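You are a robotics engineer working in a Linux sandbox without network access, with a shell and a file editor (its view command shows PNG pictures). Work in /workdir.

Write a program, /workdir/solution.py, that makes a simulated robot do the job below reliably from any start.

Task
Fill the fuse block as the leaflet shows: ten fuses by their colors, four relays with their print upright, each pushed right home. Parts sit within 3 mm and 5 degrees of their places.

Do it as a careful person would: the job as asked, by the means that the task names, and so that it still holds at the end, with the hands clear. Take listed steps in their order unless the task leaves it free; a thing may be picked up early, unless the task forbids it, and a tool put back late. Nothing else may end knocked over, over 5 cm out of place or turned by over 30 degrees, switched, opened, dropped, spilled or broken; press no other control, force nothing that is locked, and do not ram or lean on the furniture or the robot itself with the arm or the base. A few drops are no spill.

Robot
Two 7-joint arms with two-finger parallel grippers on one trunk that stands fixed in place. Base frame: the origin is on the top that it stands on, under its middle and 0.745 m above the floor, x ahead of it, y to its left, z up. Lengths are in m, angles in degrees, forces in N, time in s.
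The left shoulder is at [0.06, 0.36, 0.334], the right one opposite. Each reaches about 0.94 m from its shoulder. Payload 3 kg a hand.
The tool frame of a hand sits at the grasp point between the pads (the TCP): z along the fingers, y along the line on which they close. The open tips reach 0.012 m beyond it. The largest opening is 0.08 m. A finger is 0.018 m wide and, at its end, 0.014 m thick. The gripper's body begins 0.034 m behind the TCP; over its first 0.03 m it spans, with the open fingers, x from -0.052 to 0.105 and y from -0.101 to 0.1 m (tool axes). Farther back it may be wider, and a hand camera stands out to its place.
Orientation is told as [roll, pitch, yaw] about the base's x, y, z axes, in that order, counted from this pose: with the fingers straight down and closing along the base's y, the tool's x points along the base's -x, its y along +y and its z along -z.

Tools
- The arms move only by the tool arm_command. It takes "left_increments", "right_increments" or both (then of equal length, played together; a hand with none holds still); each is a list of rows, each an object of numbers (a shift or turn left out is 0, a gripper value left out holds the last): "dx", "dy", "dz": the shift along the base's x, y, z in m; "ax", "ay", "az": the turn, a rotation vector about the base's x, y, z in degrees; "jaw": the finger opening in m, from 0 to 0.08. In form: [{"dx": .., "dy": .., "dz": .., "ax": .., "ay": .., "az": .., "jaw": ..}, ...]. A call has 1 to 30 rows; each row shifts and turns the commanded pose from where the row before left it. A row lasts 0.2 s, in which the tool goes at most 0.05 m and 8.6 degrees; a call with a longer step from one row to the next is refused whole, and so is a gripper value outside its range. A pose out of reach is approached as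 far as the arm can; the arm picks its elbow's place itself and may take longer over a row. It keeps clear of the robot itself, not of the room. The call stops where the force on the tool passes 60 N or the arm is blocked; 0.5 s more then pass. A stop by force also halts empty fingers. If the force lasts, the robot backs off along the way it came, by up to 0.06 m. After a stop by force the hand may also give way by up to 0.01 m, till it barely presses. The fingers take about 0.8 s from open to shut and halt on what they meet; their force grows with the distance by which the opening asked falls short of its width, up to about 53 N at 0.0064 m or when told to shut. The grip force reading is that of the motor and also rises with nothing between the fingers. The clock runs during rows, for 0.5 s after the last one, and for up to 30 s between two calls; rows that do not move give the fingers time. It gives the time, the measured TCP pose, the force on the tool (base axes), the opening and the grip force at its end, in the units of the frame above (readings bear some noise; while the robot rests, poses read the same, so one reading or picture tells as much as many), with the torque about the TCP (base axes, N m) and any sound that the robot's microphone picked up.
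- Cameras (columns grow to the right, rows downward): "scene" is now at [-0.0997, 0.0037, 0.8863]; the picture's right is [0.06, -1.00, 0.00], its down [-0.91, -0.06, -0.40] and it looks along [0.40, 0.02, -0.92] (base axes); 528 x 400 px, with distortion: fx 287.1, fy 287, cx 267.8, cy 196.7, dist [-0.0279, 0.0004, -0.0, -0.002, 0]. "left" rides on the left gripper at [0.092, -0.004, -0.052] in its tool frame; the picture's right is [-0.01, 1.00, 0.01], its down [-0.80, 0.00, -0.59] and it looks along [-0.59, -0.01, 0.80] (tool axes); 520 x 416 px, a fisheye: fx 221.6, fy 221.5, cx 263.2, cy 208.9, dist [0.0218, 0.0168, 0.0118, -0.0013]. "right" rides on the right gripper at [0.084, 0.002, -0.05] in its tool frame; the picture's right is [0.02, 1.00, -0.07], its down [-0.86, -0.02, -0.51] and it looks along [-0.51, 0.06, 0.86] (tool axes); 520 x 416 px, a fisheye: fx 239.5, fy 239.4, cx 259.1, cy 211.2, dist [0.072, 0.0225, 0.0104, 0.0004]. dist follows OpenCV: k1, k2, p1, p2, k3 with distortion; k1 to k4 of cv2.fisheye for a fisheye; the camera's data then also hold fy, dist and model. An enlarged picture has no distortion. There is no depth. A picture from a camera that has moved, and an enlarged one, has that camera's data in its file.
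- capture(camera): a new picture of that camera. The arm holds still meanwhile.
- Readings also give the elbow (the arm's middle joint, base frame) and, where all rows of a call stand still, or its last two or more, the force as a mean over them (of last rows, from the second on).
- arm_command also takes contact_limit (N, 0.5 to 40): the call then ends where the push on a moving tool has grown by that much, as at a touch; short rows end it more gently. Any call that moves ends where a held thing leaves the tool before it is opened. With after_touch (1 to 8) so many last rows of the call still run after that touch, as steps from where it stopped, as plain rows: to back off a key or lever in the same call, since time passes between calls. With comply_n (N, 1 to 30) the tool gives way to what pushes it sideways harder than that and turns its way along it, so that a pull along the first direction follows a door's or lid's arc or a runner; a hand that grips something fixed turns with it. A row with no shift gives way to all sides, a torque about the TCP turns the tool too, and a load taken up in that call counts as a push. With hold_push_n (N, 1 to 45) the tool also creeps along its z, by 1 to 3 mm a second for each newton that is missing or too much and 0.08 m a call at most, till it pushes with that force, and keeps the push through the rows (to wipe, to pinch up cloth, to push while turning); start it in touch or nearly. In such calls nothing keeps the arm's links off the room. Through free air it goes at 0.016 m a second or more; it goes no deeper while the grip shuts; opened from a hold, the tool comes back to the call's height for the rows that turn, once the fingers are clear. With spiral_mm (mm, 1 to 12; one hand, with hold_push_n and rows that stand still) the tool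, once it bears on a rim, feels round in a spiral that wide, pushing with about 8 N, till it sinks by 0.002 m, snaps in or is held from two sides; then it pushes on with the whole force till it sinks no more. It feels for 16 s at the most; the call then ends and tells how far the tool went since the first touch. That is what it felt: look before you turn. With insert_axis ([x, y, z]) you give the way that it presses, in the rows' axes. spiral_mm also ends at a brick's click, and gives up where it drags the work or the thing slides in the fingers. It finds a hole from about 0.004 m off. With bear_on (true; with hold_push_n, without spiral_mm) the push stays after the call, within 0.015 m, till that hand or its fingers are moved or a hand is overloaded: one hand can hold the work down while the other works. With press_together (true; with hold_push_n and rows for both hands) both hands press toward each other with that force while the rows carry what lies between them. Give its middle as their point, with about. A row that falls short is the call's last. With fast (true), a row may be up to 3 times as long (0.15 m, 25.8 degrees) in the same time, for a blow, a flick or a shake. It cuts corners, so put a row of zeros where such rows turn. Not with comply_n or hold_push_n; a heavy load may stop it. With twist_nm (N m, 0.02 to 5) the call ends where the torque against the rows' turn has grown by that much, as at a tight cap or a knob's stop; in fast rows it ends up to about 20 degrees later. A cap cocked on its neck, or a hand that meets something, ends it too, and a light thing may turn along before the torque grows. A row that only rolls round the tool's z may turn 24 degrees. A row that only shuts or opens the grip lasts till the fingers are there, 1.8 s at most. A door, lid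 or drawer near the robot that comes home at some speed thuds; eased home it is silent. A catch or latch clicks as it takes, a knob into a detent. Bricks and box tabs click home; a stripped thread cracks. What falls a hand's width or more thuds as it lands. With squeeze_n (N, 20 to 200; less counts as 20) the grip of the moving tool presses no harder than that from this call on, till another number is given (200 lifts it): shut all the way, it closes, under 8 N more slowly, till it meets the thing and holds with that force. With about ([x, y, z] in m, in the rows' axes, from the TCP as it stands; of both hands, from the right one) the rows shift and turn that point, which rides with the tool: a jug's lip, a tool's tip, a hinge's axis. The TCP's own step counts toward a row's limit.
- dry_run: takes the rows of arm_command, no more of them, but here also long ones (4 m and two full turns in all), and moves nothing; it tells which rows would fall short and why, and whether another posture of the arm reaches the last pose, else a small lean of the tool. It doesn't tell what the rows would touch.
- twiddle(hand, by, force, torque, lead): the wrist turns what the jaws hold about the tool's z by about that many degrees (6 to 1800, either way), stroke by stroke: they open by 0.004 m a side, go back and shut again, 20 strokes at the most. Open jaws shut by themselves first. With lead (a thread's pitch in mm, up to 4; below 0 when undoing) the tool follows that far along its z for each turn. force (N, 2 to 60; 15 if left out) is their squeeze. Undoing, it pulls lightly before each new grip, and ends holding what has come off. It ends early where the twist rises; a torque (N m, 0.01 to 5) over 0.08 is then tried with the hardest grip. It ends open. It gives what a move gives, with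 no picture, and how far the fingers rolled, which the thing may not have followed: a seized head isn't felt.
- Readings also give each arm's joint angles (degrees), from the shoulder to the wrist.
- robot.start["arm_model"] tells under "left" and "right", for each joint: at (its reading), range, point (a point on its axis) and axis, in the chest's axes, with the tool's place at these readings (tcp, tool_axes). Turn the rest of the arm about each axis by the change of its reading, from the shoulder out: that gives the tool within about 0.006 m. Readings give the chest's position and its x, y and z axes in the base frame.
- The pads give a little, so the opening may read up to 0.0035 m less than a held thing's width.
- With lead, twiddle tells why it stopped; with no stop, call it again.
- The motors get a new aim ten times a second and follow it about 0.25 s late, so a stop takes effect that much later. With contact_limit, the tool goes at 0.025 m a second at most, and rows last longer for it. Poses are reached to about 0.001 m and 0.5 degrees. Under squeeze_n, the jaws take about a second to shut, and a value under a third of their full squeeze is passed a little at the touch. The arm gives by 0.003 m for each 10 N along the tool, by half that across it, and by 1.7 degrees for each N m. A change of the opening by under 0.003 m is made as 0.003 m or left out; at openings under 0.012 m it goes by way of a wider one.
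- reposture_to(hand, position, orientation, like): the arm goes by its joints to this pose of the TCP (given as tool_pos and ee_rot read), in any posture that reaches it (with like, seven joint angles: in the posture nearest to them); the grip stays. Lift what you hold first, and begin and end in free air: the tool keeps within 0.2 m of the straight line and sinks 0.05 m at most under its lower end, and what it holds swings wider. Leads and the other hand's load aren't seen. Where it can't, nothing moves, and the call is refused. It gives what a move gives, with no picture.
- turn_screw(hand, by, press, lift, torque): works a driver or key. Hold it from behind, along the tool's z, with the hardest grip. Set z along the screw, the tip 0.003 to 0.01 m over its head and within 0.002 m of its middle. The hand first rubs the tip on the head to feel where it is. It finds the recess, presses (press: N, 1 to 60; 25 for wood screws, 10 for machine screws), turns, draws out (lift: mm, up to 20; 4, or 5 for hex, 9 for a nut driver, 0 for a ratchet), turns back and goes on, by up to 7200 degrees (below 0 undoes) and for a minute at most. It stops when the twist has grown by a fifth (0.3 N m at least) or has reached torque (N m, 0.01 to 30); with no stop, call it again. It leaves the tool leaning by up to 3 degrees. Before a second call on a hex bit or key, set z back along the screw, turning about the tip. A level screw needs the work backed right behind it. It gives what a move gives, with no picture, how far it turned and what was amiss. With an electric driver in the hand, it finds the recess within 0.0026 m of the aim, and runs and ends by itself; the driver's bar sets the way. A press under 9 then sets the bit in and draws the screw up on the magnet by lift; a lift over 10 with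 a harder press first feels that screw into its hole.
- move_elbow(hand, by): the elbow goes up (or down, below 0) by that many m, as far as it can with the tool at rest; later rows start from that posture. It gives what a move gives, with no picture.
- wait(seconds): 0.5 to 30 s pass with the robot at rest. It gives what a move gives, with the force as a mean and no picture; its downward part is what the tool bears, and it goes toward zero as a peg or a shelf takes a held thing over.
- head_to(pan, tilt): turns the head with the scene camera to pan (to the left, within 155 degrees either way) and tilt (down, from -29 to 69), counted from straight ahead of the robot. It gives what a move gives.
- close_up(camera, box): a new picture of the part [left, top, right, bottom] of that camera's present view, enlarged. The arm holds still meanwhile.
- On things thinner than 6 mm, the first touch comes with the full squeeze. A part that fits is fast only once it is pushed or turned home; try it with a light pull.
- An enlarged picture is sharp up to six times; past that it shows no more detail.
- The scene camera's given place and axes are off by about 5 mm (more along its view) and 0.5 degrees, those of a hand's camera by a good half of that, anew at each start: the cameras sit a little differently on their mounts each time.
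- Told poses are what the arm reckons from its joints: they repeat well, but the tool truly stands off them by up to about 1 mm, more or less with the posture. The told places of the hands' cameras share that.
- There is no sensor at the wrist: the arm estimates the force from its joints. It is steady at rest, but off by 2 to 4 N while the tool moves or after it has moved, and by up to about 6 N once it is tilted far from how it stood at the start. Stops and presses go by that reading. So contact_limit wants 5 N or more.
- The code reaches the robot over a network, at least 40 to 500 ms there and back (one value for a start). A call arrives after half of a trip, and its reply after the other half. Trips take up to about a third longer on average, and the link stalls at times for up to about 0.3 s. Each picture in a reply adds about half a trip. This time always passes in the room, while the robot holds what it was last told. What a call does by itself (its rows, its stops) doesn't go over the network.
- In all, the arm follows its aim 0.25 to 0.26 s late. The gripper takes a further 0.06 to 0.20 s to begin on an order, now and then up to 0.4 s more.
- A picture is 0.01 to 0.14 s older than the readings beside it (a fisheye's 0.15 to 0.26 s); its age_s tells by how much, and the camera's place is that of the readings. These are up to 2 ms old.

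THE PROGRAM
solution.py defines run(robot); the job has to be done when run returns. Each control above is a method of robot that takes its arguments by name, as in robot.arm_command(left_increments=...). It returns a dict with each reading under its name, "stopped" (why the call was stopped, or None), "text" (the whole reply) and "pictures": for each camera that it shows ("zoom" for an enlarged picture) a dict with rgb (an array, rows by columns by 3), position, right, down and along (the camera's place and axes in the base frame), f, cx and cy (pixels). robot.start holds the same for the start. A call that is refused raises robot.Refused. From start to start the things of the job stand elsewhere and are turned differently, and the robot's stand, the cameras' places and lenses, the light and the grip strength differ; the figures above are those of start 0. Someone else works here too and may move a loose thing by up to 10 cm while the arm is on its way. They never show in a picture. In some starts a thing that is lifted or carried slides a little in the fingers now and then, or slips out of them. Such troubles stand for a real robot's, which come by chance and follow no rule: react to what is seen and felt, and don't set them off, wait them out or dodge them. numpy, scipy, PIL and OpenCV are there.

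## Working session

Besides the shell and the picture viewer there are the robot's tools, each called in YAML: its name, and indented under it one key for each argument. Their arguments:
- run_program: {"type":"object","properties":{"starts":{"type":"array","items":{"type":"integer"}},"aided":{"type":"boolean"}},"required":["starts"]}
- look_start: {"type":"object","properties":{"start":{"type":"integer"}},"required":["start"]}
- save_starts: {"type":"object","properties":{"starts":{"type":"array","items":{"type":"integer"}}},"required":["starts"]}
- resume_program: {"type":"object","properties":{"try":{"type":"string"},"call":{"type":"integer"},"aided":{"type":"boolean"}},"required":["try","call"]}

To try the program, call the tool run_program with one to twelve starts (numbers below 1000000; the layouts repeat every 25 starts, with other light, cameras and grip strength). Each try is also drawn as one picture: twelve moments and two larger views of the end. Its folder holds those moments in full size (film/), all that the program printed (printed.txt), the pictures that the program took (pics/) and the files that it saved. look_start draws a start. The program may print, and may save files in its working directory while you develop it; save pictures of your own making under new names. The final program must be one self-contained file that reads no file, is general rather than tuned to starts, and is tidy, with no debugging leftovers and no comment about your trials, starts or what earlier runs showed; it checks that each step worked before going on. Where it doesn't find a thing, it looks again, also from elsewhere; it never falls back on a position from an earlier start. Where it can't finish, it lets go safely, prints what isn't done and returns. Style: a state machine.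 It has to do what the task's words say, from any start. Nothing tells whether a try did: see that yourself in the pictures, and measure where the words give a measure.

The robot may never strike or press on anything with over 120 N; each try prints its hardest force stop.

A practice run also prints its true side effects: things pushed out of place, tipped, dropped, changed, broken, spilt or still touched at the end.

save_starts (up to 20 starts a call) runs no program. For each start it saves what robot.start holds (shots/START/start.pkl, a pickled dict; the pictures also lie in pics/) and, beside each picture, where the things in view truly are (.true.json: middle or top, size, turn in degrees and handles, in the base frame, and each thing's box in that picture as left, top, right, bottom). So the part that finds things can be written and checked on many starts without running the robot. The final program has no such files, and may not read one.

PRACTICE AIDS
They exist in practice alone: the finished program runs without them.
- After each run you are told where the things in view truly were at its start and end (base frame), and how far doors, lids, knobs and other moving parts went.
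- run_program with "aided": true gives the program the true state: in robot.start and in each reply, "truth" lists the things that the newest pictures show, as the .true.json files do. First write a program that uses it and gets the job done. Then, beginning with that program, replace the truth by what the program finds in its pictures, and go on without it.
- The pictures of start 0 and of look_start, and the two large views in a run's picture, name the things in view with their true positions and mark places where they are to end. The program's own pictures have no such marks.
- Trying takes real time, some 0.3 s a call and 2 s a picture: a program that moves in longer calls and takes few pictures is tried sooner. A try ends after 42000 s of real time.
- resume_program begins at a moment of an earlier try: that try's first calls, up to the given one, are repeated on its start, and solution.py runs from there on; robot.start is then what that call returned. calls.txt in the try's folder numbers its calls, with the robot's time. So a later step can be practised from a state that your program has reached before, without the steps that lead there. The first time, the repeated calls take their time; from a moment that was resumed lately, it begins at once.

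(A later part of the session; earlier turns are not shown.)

```bash
cd /workdir/dev; cat src/d_rig.py; cat src/a_geom.py; cat build.sh; cat ed.py
```

```text
# ---------------------------------------------------------------- the robot

PARKED = {hand: Pose([0.3, 0.62 * SIDE[hand], 0.36], hand_axes(0)) for hand in HANDS}


def rows_between(start, target, step, jaw=None):
    distance, angle = start.gap(target)
    count = int(np.clip(np.ceil(max(distance / step, angle / 7)), 1, 30))
    change = np.r_[target.p - start.p, rotvec(target.R @ start.R.T)] / count
    row = dict(zip(("dx", "dy", "dz", "ax", "ay", "az"), change.tolist()))
    if jaw is not None:
        row["jaw"] = float(jaw)
    return [row] * count


def winding_way(start, goal, clear, aims):
    """Grow a tree of clear ways from either end toward each of the aims. Where the trees meet, return the way, shortened."""
    trees = [[[start]], [[goal]]]
    for aim in aims:
        for tree, other in (trees, trees[::-1]):
            way = min(tree, key=lambda way: np.linalg.norm(way[-1] - aim))
            steps = (way[-1] + share * (aim - way[-1]) for share in (1, 0.5, 0.25, 0.1))
            if (via := next((step for step in steps if clear([way[-1], step])), None)) is None:
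                continue
            tree.append(way + [via])
            rest = min(other, key=lambda way: np.linalg.norm(way[-1] - via))
            if clear([via, rest[-1]]):
                way, kept = (tree[-1] + rest[::-1])[::1 if tree is trees[0] else -1], [0]
                while kept[-1] < len(way) - 1:
                    kept.append(max(i for i in range(kept[-1] + 1, len(way)) if i == kept[-1] + 1 or clear([way[kept[-1]], way[i]])))
                return [way[i] for i in kept]
    return None


class Rig:
    """Moves the arms clear of each other and of the known obstacles, and takes pictures."""

    def __init__(self, robot):
        self.robot = robot
        self.now = start = robot.start
        chest = Pose(start["chest position"], np.array(start["chest axes"]).T)
        self.chain = {h: Chain(start["arm_model"][h], chest) for h in HANDS}
        self.mount = {h: Mount(start["pictures"][h], self.pose(h)) for h in HANDS}
        self.aim = {h: self.pose(h) for h in HANDS}
        self.obstacles, self.bulky = list(TRUNK), []
        self.floor = 0.1
        self.snaps = 0
        self.dead_ends = {h: [] for h in HANDS}
        self.trail = {h: [] for h in HANDS}
        self.random = np.random.default_rng(0)
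        self.parked = {h: self.postures(h, [[PARKED[h]]])[0][1] for h in HANDS}

    def call(self, name, **arguments):
        try:
            reply = getattr(self.robot, name)(**arguments)
        except self.robot.Refused as refusal:
            raise NoWay(f"{name} was refused: {refusal}") from refusal
        if "left_tool_pos" in reply:
            self.now = reply
        for line in reply["text"].splitlines():
            self.snaps += line.startswith("heard") and ("snap" in line or "click" in line)
            if "leant on" in line:
                print("Warning:", line)
        return reply

    def pose(self, hand):
        roll, pitch, yaw = self.now[hand + "_ee_rot"]
        return Pose(self.now[hand + "_tool_pos"], hand_axes(yaw, pitch, roll))

    def joints(self, hand):
        return np.array(self.now[hand + "_joint angles"], float)

    def opening(self, hand):
        return self.now[hand + "_opening"]

    def capture(self, hand):
        return Picture(self.call("capture", camera=hand)["pictures"][hand], self.mount[hand])

    def zoom(self, hand, points):
        """An enlarged picture that holds these points."""
        mount = self.mount[hand]
        size = np.array(mount.lens.rgb.shape[1::-1])
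        uv = mount.lens.pixels(points, self.pose(hand) @ mount.told @ mount.error)
        low = np.clip(uv.min(0), 0, size - 24)
        high = np.clip(uv.max(0), low + 24, size)
        reply = self.call("close_up", camera=hand, box=[int(v) for v in (*low, *high)])
        return Picture(reply["pictures"]["zoom"], mount)

    def slide(self, hand, target, step=0.03, jaw=None, **options):
        """Move the tool in a straight line, by step a row."""
        reply = self.call("arm_command", **{hand + "_increments": rows_between(self.aim[hand], target, step, jaw)}, **options)
        distance, angle = self.pose(hand).gap(target)
        arrived = not reply["stopped"] and "hold_push_n" not in options and distance < 4 * MM and angle < 2
        self.aim[hand] = target if arrived else self.pose(hand)
        return arrived

    def move(self, hand, target, step=0.03, jaw=None):
        """Slide the tool, and see that it arrives."""
        for _ in range(2):
            if self.slide(hand, target, step, jaw):
                return
            if self.now["stopped"]:
                raise Trouble(self.now["stopped"])
        raise NoWay(f"the {hand} hand falls short")

    def jaw(self, hand, width, squeeze=200):
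        self.call("arm_command", **{hand + "_increments": [{"jaw": float(width)}, {}]}, squeeze_n=squeeze)

    def nudge(self, hand, step):
        """Shift the aim by a small step, whether or not the tool can follow, and let the arm settle."""
        reply = self.call("arm_command", **{hand + "_increments": rows_between(Pose(), Pose(step), 1) + [{}, {}]})
        self.aim[hand] = self.pose(hand) if reply["stopped"] else self.aim[hand].shifted(step)

    def push(self, hand, force):
        """Press down till a part snaps home or the push has reached force, and ease off.

        The arm flexes sideways under the push, which would jam the part, so each step gives way to that load."""
        rest, load, snaps = np.array(self.now[hand + "_ft_force"]) * [1, 1, 0], np.zeros(3), self.snaps
        for _ in range(round(0.45 * force)):
            self.nudge(hand, np.r_[0.2 * load[:2], -2] * MM)
            load = self.now[hand + "_ft_force"] - rest
            if self.now["stopped"] or self.snaps > snaps or load[2] > force:
                break
        self.slide(hand, self.pose(hand), 5 * MM)

    def has_play(self, hand):
        """Whether the tool follows a small move to either side, as it can't while it holds a part whose pins are in."""
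        across, places = self.pose(hand).R[:, 1], []
        for step in (3, -6, 3):
            self.nudge(hand, step * MM * across)
            places.append(self.pose(hand).p @ across)
        log('PLAY %.1f' % ((places[0] - places[1]) / MM))  # DEV
        return places[0] - places[1] > 2.3 * MM

    def clearance(self, hand, q, floor, other=None, travelling=True):
        """For postures q: the least distance to the obstacles, the other arm and, for the hand, the height floor.

        When it isn't travelling, the gripper may be near things: the planner checks that with a finer model."""
        chain, mate = self.chain[hand], self.chain[OTHER[hand]]
        balls = chain.balls(q)
        moving = chain.link >= 3
        coarse = moving & (travelling | (chain.radius > 0.04))
        mate_balls = mate.balls(self.joints(OTHER[hand]) if other is None else other)
        mate_radius = mate.radius + 0.06 * (mate.link == 2) + (0.06 if travelling else 0.025) * (mate.link == 0)
        lowest = np.where(chain.link == 7, floor, max(floor, self.floor - 0.04)) + chain.radius
        gaps = [chain.own_gap(balls) - (0.03 if travelling else 0.015),
                ball_gap(balls[:, moving], chain.radius[moving], mate_balls, mate_radius),
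                (balls[:, moving, 2] - lowest[moving]).min(1)]
        gaps += [(box.distance(balls[:, coarse]) - chain.radius[coarse]).min(1) for box in self.obstacles + self.bulky]
        return np.min(gaps, 0)

    def postures(self, hand, routes, other=None, floor=-1.0):
        """For each route (a few poses in a row) the cost and the best posture at its first pose; cost inf if none."""
        chain = self.chain[hand]
        seeds = np.array([np.vstack([self.joints(hand), chain.seeds(route[-1].p)]) for route in routes])
        owner = np.repeat(np.arange(len(routes)), seeds.shape[1])
        q = seeds.reshape(-1, 7)
        cost = np.zeros(len(q))
        for leg in range(-1, -len(routes[0]) - 1, -1):
            before = q
            q, good = chain.solve(np.array([r[leg].p for r in routes])[owner],
                                  np.array([r[leg].R for r in routes])[owner], q, straight=leg < -1)
            travelling = leg == -len(routes[0])
            if travelling:
                good &= (q[:, 3] < 160) | (q[:, 2] > -60)
            swing = abs(q - before).max(1) * (leg < -1)
            good &= swing < 75
            q, owner, cost, swing = q[good], owner[good], cost[good], swing[good]
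            if not len(q):
                break
            gap = self.clearance(hand, q, floor, other, travelling)
            room = np.minimum(q - chain.low - JOINT_MARGIN[0], chain.high - JOINT_MARGIN[1] - q)
            strain = (np.clip(1 - room / 20, 0, 1) ** 2).sum(1) + 2 * np.clip(1 - gap / 0.04, 0, 1) ** 2
            strain += (np.maximum(swing - 20, 0) / 40) ** 2
            cost = np.maximum(cost, np.where(gap > 0.008, strain, np.inf))
        cost = cost + (q[:, 2] / 110) ** 2 + (q[:, 4] / 170) ** 2 + abs(q - self.joints(hand)).max(1, initial=0) / 400
        cost = cost + sum(5.0 * (abs(q - posture).max(1) < 20) for posture in self.dead_ends[hand])
        best = [(np.inf, None)] * len(routes)
        for index in np.argsort(-cost):
            if np.isfinite(cost[index]):
                best[owner[index]] = (float(cost[index]), q[index])
        return best

    def path(self, hand, goal):
        """Postures from the present one to goal, with clear straight lines between them."""
        chain, start = self.chain[hand], self.joints(hand)
        low, high = chain.low + JOINT_MARGIN[0], chain.high - JOINT_MARGIN[1]
        ends = np.minimum(self.clearance(hand, np.array([start, goal]), self.floor - 0.015), 0.015) - 0.003

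        def clear(way):
            q = np.vstack([np.linspace(a, b, int(abs(b - a).max() / 2.5) + 2) for a, b in zip(way, way[1:])])
            need = np.minimum(ends[0] + abs(q - start).max(1) / 4000, ends[1] + abs(q - goal).max(1) / 4000)
            return (self.clearance(hand, q, self.floor - 0.015) > np.minimum(need, 0.012)).all()

        if clear([start, goal]):
            return [start, goal]
        for spread, shares in itertools.product((8, 16, 30, 50), ([0.5], [0.2, 0.8])):
            middle = start + np.array(shares)[:, None] * (goal - start)
            vias = np.clip(middle + self.random.normal(0, spread, (150, len(shares), 7)), low, high)
            gap = self.clearance(hand, vias.reshape(-1, 7), self.floor).reshape(150, -1).min(1)
            stray = np.linalg.norm(chain.tools(vias.reshape(-1, 7))[0].reshape(150, -1, 3) - chain.tools(middle)[0], axis=-1).max(1)
            for index in np.argsort(0.15 * stray - np.minimum(gap, 0.06))[:25]:
                if gap[index] > 0.012 and stray[index] < 0.35 and clear([start, *vias[index], goal]):
                    return [start, *vias[index], goal]
        aims = self.random.uniform(np.minimum(start, goal) - 45, np.maximum(start, goal) + 45, (500, 7))
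        if way := winding_way(start, goal, clear, [*self.trail[hand][::-1], *np.clip(aims, low, high)]):
            return way
        raise NoWay(f"the {hand} arm has no clear way")

    def leg(self, hand, a, b, end=None):
        """Go from posture a to b, in halves unless the way is short and nearly straight. end is the tool's exact pose at b."""
        tips, axes = self.chain[hand].tools(np.linspace(a, b, 11))
        end = end or Pose(tips[-1], axes[-1])
        bulge = np.linalg.norm(tips - np.linspace(tips[0], tips[-1], 11), axis=1).max()
        swing = abs(b - a).max()
        if swing < 120 and bulge < 0.12 and tips[:, 2].min() > min(tips[0, 2], tips[-1, 2]) - 0.03:
            with suppress(NoWay):
                return self.reposture(hand, end, b)
            if swing < 15:
                self.move(hand, end)
                if abs(self.joints(hand) - b).max() > 15:
                    raise NoWay(f"the {hand} arm strays from its way")
                return
        self.leg(hand, a, (a + b) / 2)
        self.leg(hand, (a + b) / 2, b, end)

    def reposture(self, hand, pose, posture):
        angles, before = Rotation.from_matrix(pose.R @ FINGERS_DOWN).as_euler("xyz", degrees=True), self.joints(hand)
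        reply = self.call("reposture_to", hand=hand, position=pose.p.tolist(), orientation=angles.tolist(),
                          like=posture.tolist())
        self.trail[hand] = self.trail[hand][-30:] + [before]
        distance, angle = self.pose(hand).gap(pose)
        if reply["stopped"] or distance > 6 * MM or angle > 3:
            self.aim[hand] = self.pose(hand)
            self.dead_ends[hand].append(posture)
            raise Trouble(f"the {hand} arm stopped on its way: {reply['stopped']}")
        self.aim[hand] = pose

    def travel(self, hand, target, posture=None):
        """Go to a pose through free air, by the joints."""
        if posture is None:
            posture = self.postures(hand, [[target]])[0][1]
        if posture is None:
            raise NoWay(f"the {hand} arm can't reach its place")
        way = self.path(hand, posture)
        for a, b in zip(way, way[1:]):
            self.leg(hand, a, b, target if b is posture else None)

    def approach(self, hand, route, posture):
        """Travel to the start of a route, in a posture from which the robot itself expects to get along it and back."""
        poses = route + route[-2::-1]
        there_and_back = [row for a, b in zip(poses, poses[1:]) for row in rows_between(a, b, 0.05)]
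        for _ in range(3):
            self.travel(hand, route[0], posture)
            if "fall short" not in self.call("dry_run", **{hand + "_increments": there_and_back})["text"]:
                return
            self.dead_ends[hand].append(posture)
            posture = self.postures(hand, [route])[0][1]
            if posture is None:
                break
        raise NoWay(f"the {hand} arm would fall short")

    def park(self, hand):
        if self.pose(hand).gap(PARKED[hand])[0] > 0.01:
            self.travel(hand, PARKED[hand], self.parked[hand])

    def view(self, hand, eye, target, yaw):
        """Bring a hand's camera to eye, or as near as the arm allows, and point it at target."""
        home = unit((self.chain[hand].point[0] - eye) * [1, 1, 0])
        options = grid((0, 1, 2, 3, 4, -1, -2), (0, 1, 2), (0, 1, -1))
        poses = [self.mount[hand].tool_for(eye + 0.06 * (back * home + rise * UP), target, yaw + 25 * twist)
                 for back, rise, twist in options]
        detour = abs(options).sum(1)
        order, choices = np.argsort(detour, kind="stable"), []
        for batch, enough in zip(np.split(order, [1, 6, 18]), (1.5, 2.5, 3.5, np.inf)):
            found = self.postures(hand, [[poses[i]] for i in batch], floor=self.floor - 0.03)
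            choices += [(cost + detour[i], i, posture) for i, (cost, posture) in zip(batch, found)]
            choices.sort(key=lambda choice: choice[0])
            while choices and choices[0][0] < enough:
                _, index, posture = choices.pop(0)
                try:
                    return self.travel(hand, poses[index], posture)
                except NoWay:
                    pass
        raise NoWay(f"the {hand} camera can't get a view")
"""Fill the fuse block as its leaflet shows.

The hand cameras find the leaflet and the block, are calibrated on the block's slots, read the colours and the order
of the steps from the leaflet, and find the loose parts. Each part is then taken (drawn out of a tight place or laid
down anew first, if need be), passed to the other hand if it lay on its side, felt into its seat and pushed home.
The state machine is the class Job at the end of the file.
"""
import itertools
from contextlib import contextmanager, suppress
from dataclasses import dataclass, replace
from enum import Enum, auto

import cv2
import numpy as np
from scipy import ndimage
from scipy.optimize import least_squares, linear_sum_assignment
from scipy.spatial.transform import Rotation

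MM = 0.001
HANDS = ("left", "right")
OTHER = {"left": "right", "right": "left"}
SIDE = {"left": 1.0, "right": -1.0}
EX, EY, UP = np.eye(3)
FINGERS_DOWN = np.diag([-1.0, 1.0, -1.0])


# ---------------------------------------------------------------- geometry

def unit(v):
    v = np.asarray(v, float)
    return v / np.maximum(np.linalg.norm(v, axis=-1, keepdims=True), 1e-12)


def turn(axis, degrees):
    return Rotation.from_rotvec(np.asarray(axis, float) * degrees, degrees=True).as_matrix()


def rotvec(R):
    return Rotation.from_matrix(R).as_rotvec(degrees=True)


def heading(v):
    return float(np.degrees(np.arctan2(v[1], v[0])))


def grid(*axes):
    return np.stack(np.meshgrid(*axes, indexing="ij"), -1).reshape(-1, len(axes)).astype(float)


class Pose:
    """A place p and axes R (as columns). a @ b chains poses, a(points) carries points."""

    def __init__(self, p=(0, 0, 0), R=None):
        self.p = np.array(p, float)
        self.R = np.eye(3) if R is None else np.array(R, float)

    def __matmul__(self, other):
        return Pose(self(other.p), self.R @ other.R)

    def __call__(self, points):
        return np.asarray(points, float) @ self.R.T + self.p

    def inverse(self):
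        return Pose(-self.p @ self.R, self.R.T)

    def shifted(self, by):
        return Pose(self.p + by, self.R)

    def backed(self, by):
        return self.shifted(-by * self.R[:, 2])

    def toward(self, other, share):
        return Pose(self.p + share * (other.p - self.p), turn(rotvec(other.R @ self.R.T), share) @ self.R)

    def gap(self, other):
        """Distance in metres and angle in degrees to another pose."""
        return np.linalg.norm(other.p - self.p), np.linalg.norm(rotvec(other.R @ self.R.T))


def hand_axes(yaw, pitch=0.0, roll=0.0):
    return Rotation.from_euler("xyz", [roll, pitch, yaw], degrees=True).as_matrix() @ FINGERS_DOWN
#!/bin/sh
# dev build (with logging) or "final"
cd /workdir/dev
if [ "$1" = final ]; then cat src/*.py | grep -v '# DEV$' > ../solution.py; else cat src/*.py devlog.py $1 > ../solution.py; fi
python -m py_compile ../solution.py
python lint.py
def sub(f, a, b, n=1):
    p='/workdir/dev/src/'+f+'.py'; s=open(p).read()
    assert s.count(a)==n, (f, a[:60], s.count(a))
    open(p,'w').write(s.replace(a,b))
def block(f, a, b, new):
    p='/workdir/dev/src/'+f+'.py'; s=open(p).read()
    assert s.count(a)==1, (f,a,s.count(a))
    i=s.index(a); j=s.index(b,i+len(a)) if b else len(s)
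    open(p,'w').write(s[:i]+new+s[j:])
```

```bash
cd /workdir/dev; cat sim.py; cat devlog.py; ls ../runs | grep -E "start(11|36|111|136|211|1011|2011|3011)$"; cat x_cling.py
```

```text
"""Offline kinematic run of the whole Job with ideal perception. usage: sim.py <0|1|runs..> [-s seed] [-v]"""
from fake import *
import lib
V='-v' in sys.argv
def log(*a):
    if V: print(*a,flush=True)
lib.log=log; lib.print=lambda *a: None
class Refused(Exception): pass
class Kin:
    Refused=Refused
    def __init__(s,rig): s.rig=rig; s.q={h:rig.parked[h].copy() for h in HANDS}; s.P={h:PARKED[h] for h in HANDS}; s.o={h:0.08 for h in HANDS}; s.t=0; s.carry=[]; s.job=None
    def reply(s,text=''):
        o=dict(stopped=None,text=text,time_s=s.t)
        for h in HANDS:
            o[h+'_tool_pos']=s.P[h].p; o[h+'_ee_rot']=Rotation.from_matrix(s.P[h].R@FINGERS_DOWN).as_euler('xyz',degrees=True); o[h+'_joint angles']=s.q[h]
            o[h+'_opening']=s.o[h]; o[h+'_finger_force']=0; o[h+'_ft_force']=[0,0,0]
        return o
    def reposture_to(s,hand,position,orientation,like):
        if s.job.holder==hand: s.carry.append(s.rig.chain[hand].tools(np.linspace(s.q[hand],like,8))[0])
        s.q[hand]=np.array(like); s.P[hand]=Pose(position,hand_axes(*orientation[::-1])); s.t+=2.6; return s.reply()
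    def arm_command(s,**k):
        h='left' if 'left_increments' in k else 'right'; c=s.rig.chain[h]; s.t+=0.9
        for r in k[h+'_increments']:
            g=lambda *n:np.array([r.get(x,0) for x in n]); P=Pose(s.P[h].p+g('dx','dy','dz'),turn(g('ax','ay','az'),1)@s.P[h].R); s.t+=0.2
            m=lib.JOINT_MARGIN; lib.JOINT_MARGIN=m*0.3; q,ok=c.solve(P.p[None],P.R[None],s.q[h][None],True); lib.JOINT_MARGIN=m
            s.short=not ok[0]
            if not ok[0]: break
            s.q[h]=q[0]; s.P[h]=P; s.o[h]=r.get('jaw',s.o[h])
        return s.reply('heard: snap' if 'spiral_mm' in k else '')
    def dry_run(s,**k):
        keep=dict(s.q),dict(s.P),s.t; h='left' if 'left_increments' in k else 'right'; s.arm_command(**k); ok=s.P[h].gap(keep[1][h])[0]<1e-4 and not s.short; s.q,s.P,s.t=keep
        if not ok: s.job.ev.append('dry')
        return dict(text='ok' if ok else 'would fall short')
class SimEyes(Eyes):
    def close_up(s,hand,centre,reach):
        class P: pose=s.rig.pose(hand)@s.rig.mount[hand].told
        return P
    def confirm(s,hand,part): return True
    def study(s,shape,pose):
        n=len(s.views_of(pose.p)); p=s.job.part; new=Part(shape,pose,0.7,p.colour,True)
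        if n<3: s.job.ev.append('v%d'%n)
        s.job.world[s.job.world.index(p)]=new; return new
    def survey(s,attempt): s.scene.parts=[p for p in s.job.world]; s.job.ev.append('S')
class SimJob(Job):
    def holds(s,hand,grip): return s.rig.opening(hand)==0
    def look_at_grip(s,hands=None): s.part.print_read=True
    def lower(s,hand,tool,careful=0.045):
        return super().lower(hand,tool,careful)+(6*MM if s.plan.job=='wipe' else 0)
    def inspect(s):
        for t in s.scene.seats: t.home=t.filled
        return State.FINISH
    def after_trouble(s,state):
        s.ev.append('T(%s:%s)'%(state.name,sys.exc_info()[1])); return super().after_trouble(state) if s.troubles<6 else State.END
for nm,tg in dict(lay='L',drag='D',hand_over='h',insert='').items():
    def mk(nm,tg):
        def f(s):
            r=getattr(Job,nm)(s)
            if nm=='insert':
                if s.seat.filled: s.world.remove(s.part); s.ev.append('. ')
            else: s.ev.append(tg if nm!='drag' else 'P' if s.plan.job=='pinch' else 'W')
            return r
        return f
    setattr(SimJob,nm,mk(nm,tg))
def make(r,seed):
    _,rig,sc,pl=setup(r); rnd=np.random.default_rng(seed); sc.spots=sc.spots[np.min([box.distance(sc.spots) for box in sc.clutter + TRUNK], 0) > 0.035]
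    b=Box(Pose([0.31,sc.block.pose.p[1]+0.62,0]),np.array([0.14,0.09,0.15])); sc.bulky=[b]; rig.obstacles.append(b)
    if seed:
        for kind in ('fuse','relay'):
            ps=[p for p in sc.parts if p.shape.name==kind]; cols=[p.colour for p in ps]
            for p,i in zip(ps,rnd.permutation(len(ps))):
                p.colour=cols[i]
                if kind=='relay': p.pose=p.pose@Pose(R=turn(UP,90*rnd.integers(4)))
    for p in sc.parts: p.score=0.7
    k=Kin(rig); start=rig.robot; job=SimJob(start); rig.robot=k; rig.now=k.reply(); rig.aim=dict(k.P); k.job=job
    job.rig,job.scene,job.planner,job.eyes=rig,sc,pl,SimEyes(rig,sc); job.eyes.job=job; job.world=list(sc.parts); job.ev=[]
    job.find_leaflets=lambda:State.CHOOSE
    return job,k
if __name__=='__main__':
    seed=int(sys.argv[sys.argv.index('-s')+1]) if '-s' in sys.argv else 0
    for r in (RUNS[int(sys.argv[1])::2] if len(sys.argv[1])==1 else [a for a in sys.argv[1:] if 'start' in a]):
        t=time.time(); job,k=make(r,seed); n=len(job.world); job.run(); C=np.vstack(k.carry); y=job.scene.block.pose.p[1]
        print(r[9:],'%d/%d'%(sum(s.filled for s in job.scene.seats),n),'cpu%d sim%d'%(time.time()-t,k.t),'carry %.0fm x%.2f..%.2f y%.2f..%.2f z%.2f'%(sum(np.linalg.norm(np.diff(c,axis=0),axis=1).sum() for c in k.carry),C[:,0].min(),C[:,0].max(),C[:,1].min()-y,C[:,1].max()-y,C[:,2].max()),''.join(job.ev),flush=True)


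# ---- DEV ONLY
import pickle, time
def log(*a):
    with open('log.txt', 'a') as f: _print(*a, file=f)
def _extra(o): return ' | '.join(l.replace('; the commanded pose is now the measured one','').replace('the force on the tool changed by as much as was asked','TOUCH').replace('(the readings are from after the stop)','').replace('tool went since the first touch','went') for l in o['text'].split('\n') if not l.startswith(('left_','right_','left joints','right joints','chest','head','time','stops so far')))
_call = Rig.call
_n = [0]; _t0 = time.time()
def _logged(self, name, **k):
    t0 = time.time()
    try: o = _call(self, name, **k)
    except Trouble as e:
        log('   REFUSED', name, e, {a: np.round(b, 3).tolist() for a, b in k.items() if a in ('position', 'orientation', 'like', 'box')}); raise
    _n[0] += 1
    h = k.get('hand') or k.get('camera') or ('left' if 'left_increments' in k else 'right')
    if name in ('capture', 'close_up'):
        pic = list(o['pictures'].values())[0]
        pickle.dump(dict(pic=pic, hand=h, now={a: b for a, b in self.now.items() if a not in ('pictures', 'truth', 'arm_model')}, truth=o.get('truth'),
                         err={a: (m.error.p, m.error.R) for a, m in self.mount.items()}), open('p%04d.pkl' % _n[0], 'wb'))
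        log('   #%d' % _n[0], name, h, k.get('box', ''), 'wall %d cpu %d' % (time.time() - _t0, time.process_time()))
    elif name == 'dry_run': log('   #%d dry' % _n[0], o['text'])
    else:
        log('   #%d %.1f' % (_n[0], o['time_s']), name[:5], h[0], o[h+'_tool_pos'], o[h+'_ee_rot'], o[h+'_opening'], o[h+'_ft_force'], [int(x) for x in o[h+'_joint angles']],
            'dq %.0f' % abs(np.array(k['like'])-o[h+'_joint angles']).max() if 'like' in k else '', _extra(o))
    return o
Rig.call = _logged
_print = print
def print(*a):
    log('PRINT', *a)
    if str(a[0]).startswith(('Done', 'Not done')): _print(*a)
MOST_SECONDS = 4200
def _plain(o):
    if isinstance(o, (list, tuple)): return [_plain(x) for x in o]
    if isinstance(o, Shape): return ('Shape', o.name)
    if isinstance(o, (Pose, Box, Block, Sheet, Seat, Part, Scene)): return (type(o).__name__, {k: _plain(v) for k, v in vars(o).items() if k != 'shapes'})
    return o
_choose = Job.choose
def _saving(self):
    pickle.dump(dict(scene=_plain(self.scene), now={a: b for a, b in self.rig.now.items() if a not in ('pictures', 'truth')}, white={h: m.white for h, m in self.rig.mount.items()},
                     obstacles=_plain(self.rig.obstacles)), open('s%04d.pkl' % _n[0], 'wb'))
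    if not getattr(self, '_saved', 0):
        self._saved = 1; pickle.dump(dict(self.rig.robot.start), open('start.pkl', 'wb'))
    return _choose(self)
Job.choose = _saving
012_start11
018_start11
019_start11
020_start11
021_start11
033_start111
034_start211
045_start3011
046_start3011
047_start3011
048_start3011
049_start3011

class R2(Rig):
    def __init__(s, robot):
        s.robot = robot; s.mount = {}; s.now = robot.start; s.aim = {h: s.pose(h) for h in HANDS}; s.snaps = 0
def run(robot):
    rig = R2(robot); h = min(HANDS, key=lambda h: rig.pose(h).p[2])
    def where():
        T = rig.call('close_up', camera=h, box=[110, 110, 410, 410])['truth']; P = rig.pose(h)
        t = min((t for t in T if t['name'] in ('cube relay', 'maxi fuse')), key=lambda t: np.linalg.norm(t['centre'] - P.p))
        return t, P
    def show(tag):
        t, P = where()
        _print(tag, (P.inverse()(t['centre']) / MM).round(), t['centre'][2], t.get('tilt'), rig.now[h + '_tool_pos'][2], rig.opening(h), rig.now[h + '_ft_force'][2], rig.now['time_s'])
    rnd = np.random.default_rng(1); base = rig.aim[h]; z0 = -0.004; out = []
    def clings(low):
        rig.slide(h, low.shifted(0.012 * UP), 0.015); t, P = where(); return t['centre'][2] > z0 + 0.005, t
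    def push(low): rig.slide(h, low, 0.01); rig.slide(h, low.shifted(-0.005 * UP), MM, contact_limit=6)
    def twist(low):
        rig.slide(h, low, 0.01)
        for a in (15, -15, 0): rig.slide(h, Pose(low.p, turn(low.R[:, 1], a) @ low.R), MM, contact_limit=10)
    def shake(low):
        d = low.R[:, 1] * 0.01
        rig.call('arm_command', **{h + '_increments': [dict(dx=s * d[0], dy=s * d[1]) for s in (1, -2, 2, -2, 1)]}, fast=True)
    t = where()[0]; k = 0
    for i in range(40):
        low = Pose([*t['centre'][:2], base.p[2] + rnd.uniform(-1, 1) * MM], turn(UP, rnd.uniform(-5, 5)) @ base.R); low = low.shifted(low.R[:, 0] * rnd.uniform(-4, 4) * MM * [1, 1, 0])
        rig.slide(h, low.shifted(0.015 * UP), 0.015, jaw=0.055); rig.slide(h, low, 3 * MM, contact_limit=9); rig.jaw(h, 0); w = rig.opening(h)
        rig.slide(h, low.shifted(0.03 * UP), 0.015); rig.slide(h, low, 4 * MM, contact_limit=9); rig.jaw(h, w + 0.012)
        c, t = clings(low); s = '%.0f%s' % (w / MM, 'C' if c else '')
        if c:
            k += 1
            for f in np.roll([push, twist, shake], k):
                f(low); c, t = clings(low); s += ' ' + f.__name__ + ('-' if c else '+')
                if not c: break
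            n = 0
            while c and n < 12:
                rig.call('wait', seconds=5); c, t = clings(low); n += 1
            s += ' w%d' % n * (n > 0)
        out.append(s)
    _print('; '.join(out))
```

```bash
cd /workdir; cat dev/tconf.py; cat dev/calls.py
```

```text
from lib import *
import re
def unplain(o,shapes=None):
    if isinstance(o,tuple) and o[0]=='Shape': return o[1]
    if isinstance(o,tuple) and isinstance(o[1],dict):
        c=globals()[o[0]]; x=c.__new__(c); x.__dict__.update({k:unplain(v) for k,v in o[1].items()}); return x
    if isinstance(o,list): return [unplain(x) for x in o]
    return o
def scene_at(r,n):
    f=[f for f in sorted(glob.glob(f'/workdir/runs/{r}/s[0-9]*.pkl')) if int(f[-8:-4])<=n][-1]
    sc=unplain(pickle.load(open(f,'rb'))['scene']); sc.shapes=Scene(sc.block,sc.sheets).shapes
    for p in sc.parts: p.shape=sc.shapes[p.shape]
    return sc
if __name__=='__main__':
  for d in sorted(sum((glob.glob(f'/workdir/runs/{a}*') for a in sys.argv[1:]),[])):
    r=d.split('/')[-1]; P={p.n:p for p in pics(r)[0]}; ok=0
    for l in open(d+'/log.txt'):
        m=re.match(r'\s+#(\d+)',l)
        if m: n=int(m[1])
        if l.startswith('PLAN'): pos=np.array(re.findall(r'\[(.*?)\]',l)[0].split(),float); job=re.search(r'(fit|move|pinch|wipe)',l)[1]
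        if l.startswith('CONFIRM'):
            sc=scene_at(r,n); part=min(sc.parts,key=lambda p:np.linalg.norm(p.pose.p-pos)); p=P[n]; out=[]
            for extra in ([],[Box(p.tool@b.pose,b.half) for b in hand_boxes(p.opening)[:6]]):
                f=Fitter([p],part.pose.p,screens=sc.screens(part.pose.p)+extra); w=f.weights(part.shape,part.pose).sum()
                fit=f.fit(part.shape,part.pose,(0.8,0.8,0,0,0,1),levels=(0,1,1,2,2)); out.append((w,f.score(part.shape,fit),fit))
            gap=out[0][2].gap(out[1][2])[0]/MM
            if gap>0.4 or min(o[1] for o in out)<0.4 or out[1][0]<22: print(r,n,job,part.shape.name,'w %.0f->%.0f score %.2f->%.2f shift %.1f->%.1f'%(out[0][0],out[1][0],out[0][1],out[1][1],*[o[2].gap(part.pose)[0]/MM for o in out]))
            else: ok+=1
    print(r,'same',ok)
import sys
run=sys.argv[1]; a=int(sys.argv[2]) if len(sys.argv)>2 else 0; b=int(sys.argv[3]) if len(sys.argv)>3 else 99999
t0=0; out=[]; prev=''
for l in open(f'/workdir/runs/{run}/calls.txt'):
    n,t,_,name=l.split()[:4]; n=int(n); t=float(t)
    if a<=n<=b:
        if name=='arm_command': out.append('%.1f'%(t-t0))
        elif name=='close_up': out.append(f'\n[{n}]C')
        else: out.append(name[0].upper())
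    t0=t
print(' '.join(out))
```

```bash
cd /workdir/dev; cat src/*.py | grep -v '# DEV$' | diff - final_045.py && echo "src == final_045"; ls -d src*; ls ../runs | tail -5; ls ../runs/045_start3011 | head; cat ../runs/045_start3011/printed.txt | tail -30
```

```text
src == final_045
src
src_014
src_030
src_033
src_036
src_043
047_start3011
048_start3011
049_start3011
050_start3004
051_start3004
calls.txt
film
film.png
pics
printed.txt
solution.py
DRAG: the relay clings to the fingers
CHOOSE: there is no way to get the part for relay 3 from the left
CHOOSE: there is no way to get the part for relay 3 from the left
CHOOSE: there is no way to get the part for relay 3 from the left
CHOOSE: there is no way to get the part for relay 3 from the left
CHOOSE: there is no way to get the part for relay 3 from the left
Not done: relay 1 from the left; relay 3 from the left
```

```bash
cd /workdir; grep -E "^(PLAN|PRINT|STUDY relay)" runs/034_start211/log.txt | cut -c1-170 | tail -40; echo; grep -E "^(PLAN)" runs/033_start111/log.txt | grep -E "pinch|wipe|move" | cut -c1-170
```

```text
STUDY relay [ 0.3928 -0.4416  0.0043] [ 0.95 -0.32  0.  ] score 0.52 hue -138 sat 0.54 False 3
STUDY relay [ 0.1749 -0.2981  0.0047] [0.37 0.93 0.  ] score 0.48 hue -27 sat 0.00 False 3
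PLAN relay 3 from the left early pinch left 6.5 [ 0.141 -0.205  0.003] [0.026 0.097 0.   ]
STUDY relay [ 0.1679 -0.111   0.0045] [ 0.9  -0.44  0.  ] score 0.48 hue 26 sat 0.39 True 3
PLAN relay 1 from the left  wipe right 27.2 [ 0.175 -0.298  0.005] [ 0.013 -0.048  0.   ]
STUDY relay [ 0.1887 -0.3443  0.0044] [0.36 0.93 0.  ] score 0.39 hue -71 sat 0.00 True 3
STUDY relay [ 0.1674 -0.1111  0.0043] [ 0.9  -0.44  0.  ] score 0.50 hue 26 sat 0.38 True 3
STUDY relay [ 0.4121 -0.3659  0.0051] [-0.45 -0.89  0.  ] score 0.45 hue 48 sat 0.02 True 3
STUDY relay [ 0.4112 -0.3671  0.0055] [-0.44 -0.9   0.  ] score 0.46 hue 39 sat 0.02 True 3
STUDY relay [ 0.3928 -0.4418  0.0035] [ 0.95 -0.32  0.  ] score 0.55 hue -138 sat 0.54 False 3
STUDY relay [ 0.1891 -0.3442  0.0044] [0.36 0.93 0.  ] score 0.52 hue -75 sat 0.00 True 3
STUDY relay [ 0.2961 -0.4052  0.021 ] [0.01 0.13 0.99] score 0.34 hue -139 sat 0.03 False 3
STUDY relay [ 0.1674 -0.1113  0.0043] [ 0.9  -0.43  0.  ] score 0.50 hue 25 sat 0.38 True 3
STUDY relay [ 0.4113 -0.3664  0.0049] [-0.44 -0.9   0.  ] score 0.49 hue 42 sat 0.02 True 3
STUDY relay [ 0.3933 -0.4418  0.0034] [ 0.95 -0.33  0.  ] score 0.51 hue -138 sat 0.54 False 3
PLAN relay 1 from the left  pinch right 13.5 [ 0.189 -0.344  0.004] [-0.  -0.1  0. ]
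STUDY relay [ 0.1903 -0.4466  0.0048] [0.35 0.94 0.  ] score 0.48 hue -55 sat 0.00 True 3
PLAN relay 1 from the left  move right 6.4 [ 0.19  -0.447  0.005] [0. 0. 0.]
STUDY relay [0.4218 0.1336 0.0049] [ 0.5   0.86 -0.  ] score 0.54 hue 45 sat 0.02 True 3
PLAN relay 1 from the left  fit left 0.3 [0.422 0.134 0.005] [0. 0. 0.]
PLAN relay 2 from the left  fit right 1.1 [ 0.393 -0.442  0.003] [0. 0. 0.]
PLAN relay 3 from the left  fit left 2.0 [ 0.167 -0.111  0.004] [0. 0. 0.]
PLAN relay 4 from the left  move left 4.4 [ 0.411 -0.366  0.005] [0. 0. 0.]
STUDY relay [0.4597 0.1025 0.005 ] [-1. -0. -0.] score 0.55 hue 53 sat 0.01 True 3
PLAN relay 4 from the left  fit right 0.4 [0.46  0.102 0.005] [0. 0. 0.]
PLAN fuse 2 from the left  fit right 1.1 [0.256 0.163 0.019] [0. 0. 0.]
PLAN fuse 5 from the left  fit right 1.3 [0.249 0.14  0.018] [0. 0. 0.]
PLAN fuse 9 from the left  fit left 1.2 [0.304 0.098 0.018] [0. 0. 0.]
PLAN fuse 4 from the left  move right 4.1 [ 0.421 -0.117 -0.005] [0. 0. 0.]
PLAN fuse 4 from the left  fit right 0.7 [ 0.419  0.135 -0.004] [0. 0. 0.]
PLAN fuse 7 from the left  fit right 2.4 [ 0.258  0.    -0.006] [0. 0. 0.]
PLAN fuse 1 from the left  fit right 0.7 [ 0.467 -0.016 -0.005] [0. 0. 0.]
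PLAN fuse 8 from the left  fit right 1.9 [ 0.533  0.018 -0.004] [0. 0. 0.]
PLAN fuse 6 from the left  fit right 1.5 [0.242 0.117 0.018] [0. 0. 0.]
PLAN fuse 3 from the left  move left 4.1 [ 0.406 -0.039 -0.006] [0. 0. 0.]
PLAN fuse 3 from the left  fit right 0.7 [ 0.419  0.133 -0.005] [0. 0. 0.]
PLAN fuse 10 from the left  fit left 1.5 [ 0.397  0.05  -0.005] [0. 0. 0.]
PRINT HAND_OVER: the left arm stopped on its way: stopped (left hand): the held thing left the tool; the commanded pose is now the measured one
PLAN fuse 10 from the left  fit left 0.8 [ 0.505  0.135 -0.006] [0. 0. 0.]
PRINT Done: all fuses and relays are right home.

PLAN relay 3 from the left early pinch left 6.8 [ 0.14  -0.205  0.005] [0.026 0.097 0.   ]
PLAN fuse 7 from the left early move left 3.0 [ 0.42  -0.116 -0.005] [0. 0. 0.]
PLAN relay 1 from the left  wipe right 27.1 [ 0.175 -0.298  0.004] [ 0.019 -0.046  0.   ]
PLAN relay 1 from the left  wipe right 27.2 [ 0.174 -0.298  0.004] [ 0.025 -0.043  0.   ]
PLAN relay 1 from the left  pinch left 22.0 [ 0.194 -0.328  0.004] [-0.   -0.05  0.  ]
PLAN relay 1 from the left  move left 4.5 [ 0.412 -0.367  0.004] [0. 0. 0.]
PLAN relay 4 from the left  pinch right 11.2 [ 0.188 -0.382  0.005] [-0.  -0.1  0. ]
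PLAN relay 4 from the left  move right 5.2 [ 0.187 -0.483  0.005] [0. 0. 0.]
PLAN fuse 8 from the left  move left 4.6 [ 0.492 -0.014 -0.005] [0. 0. 0.]
PLAN fuse 10 from the left  move left 4.1 [ 0.405 -0.038 -0.005] [0. 0. 0.]
```

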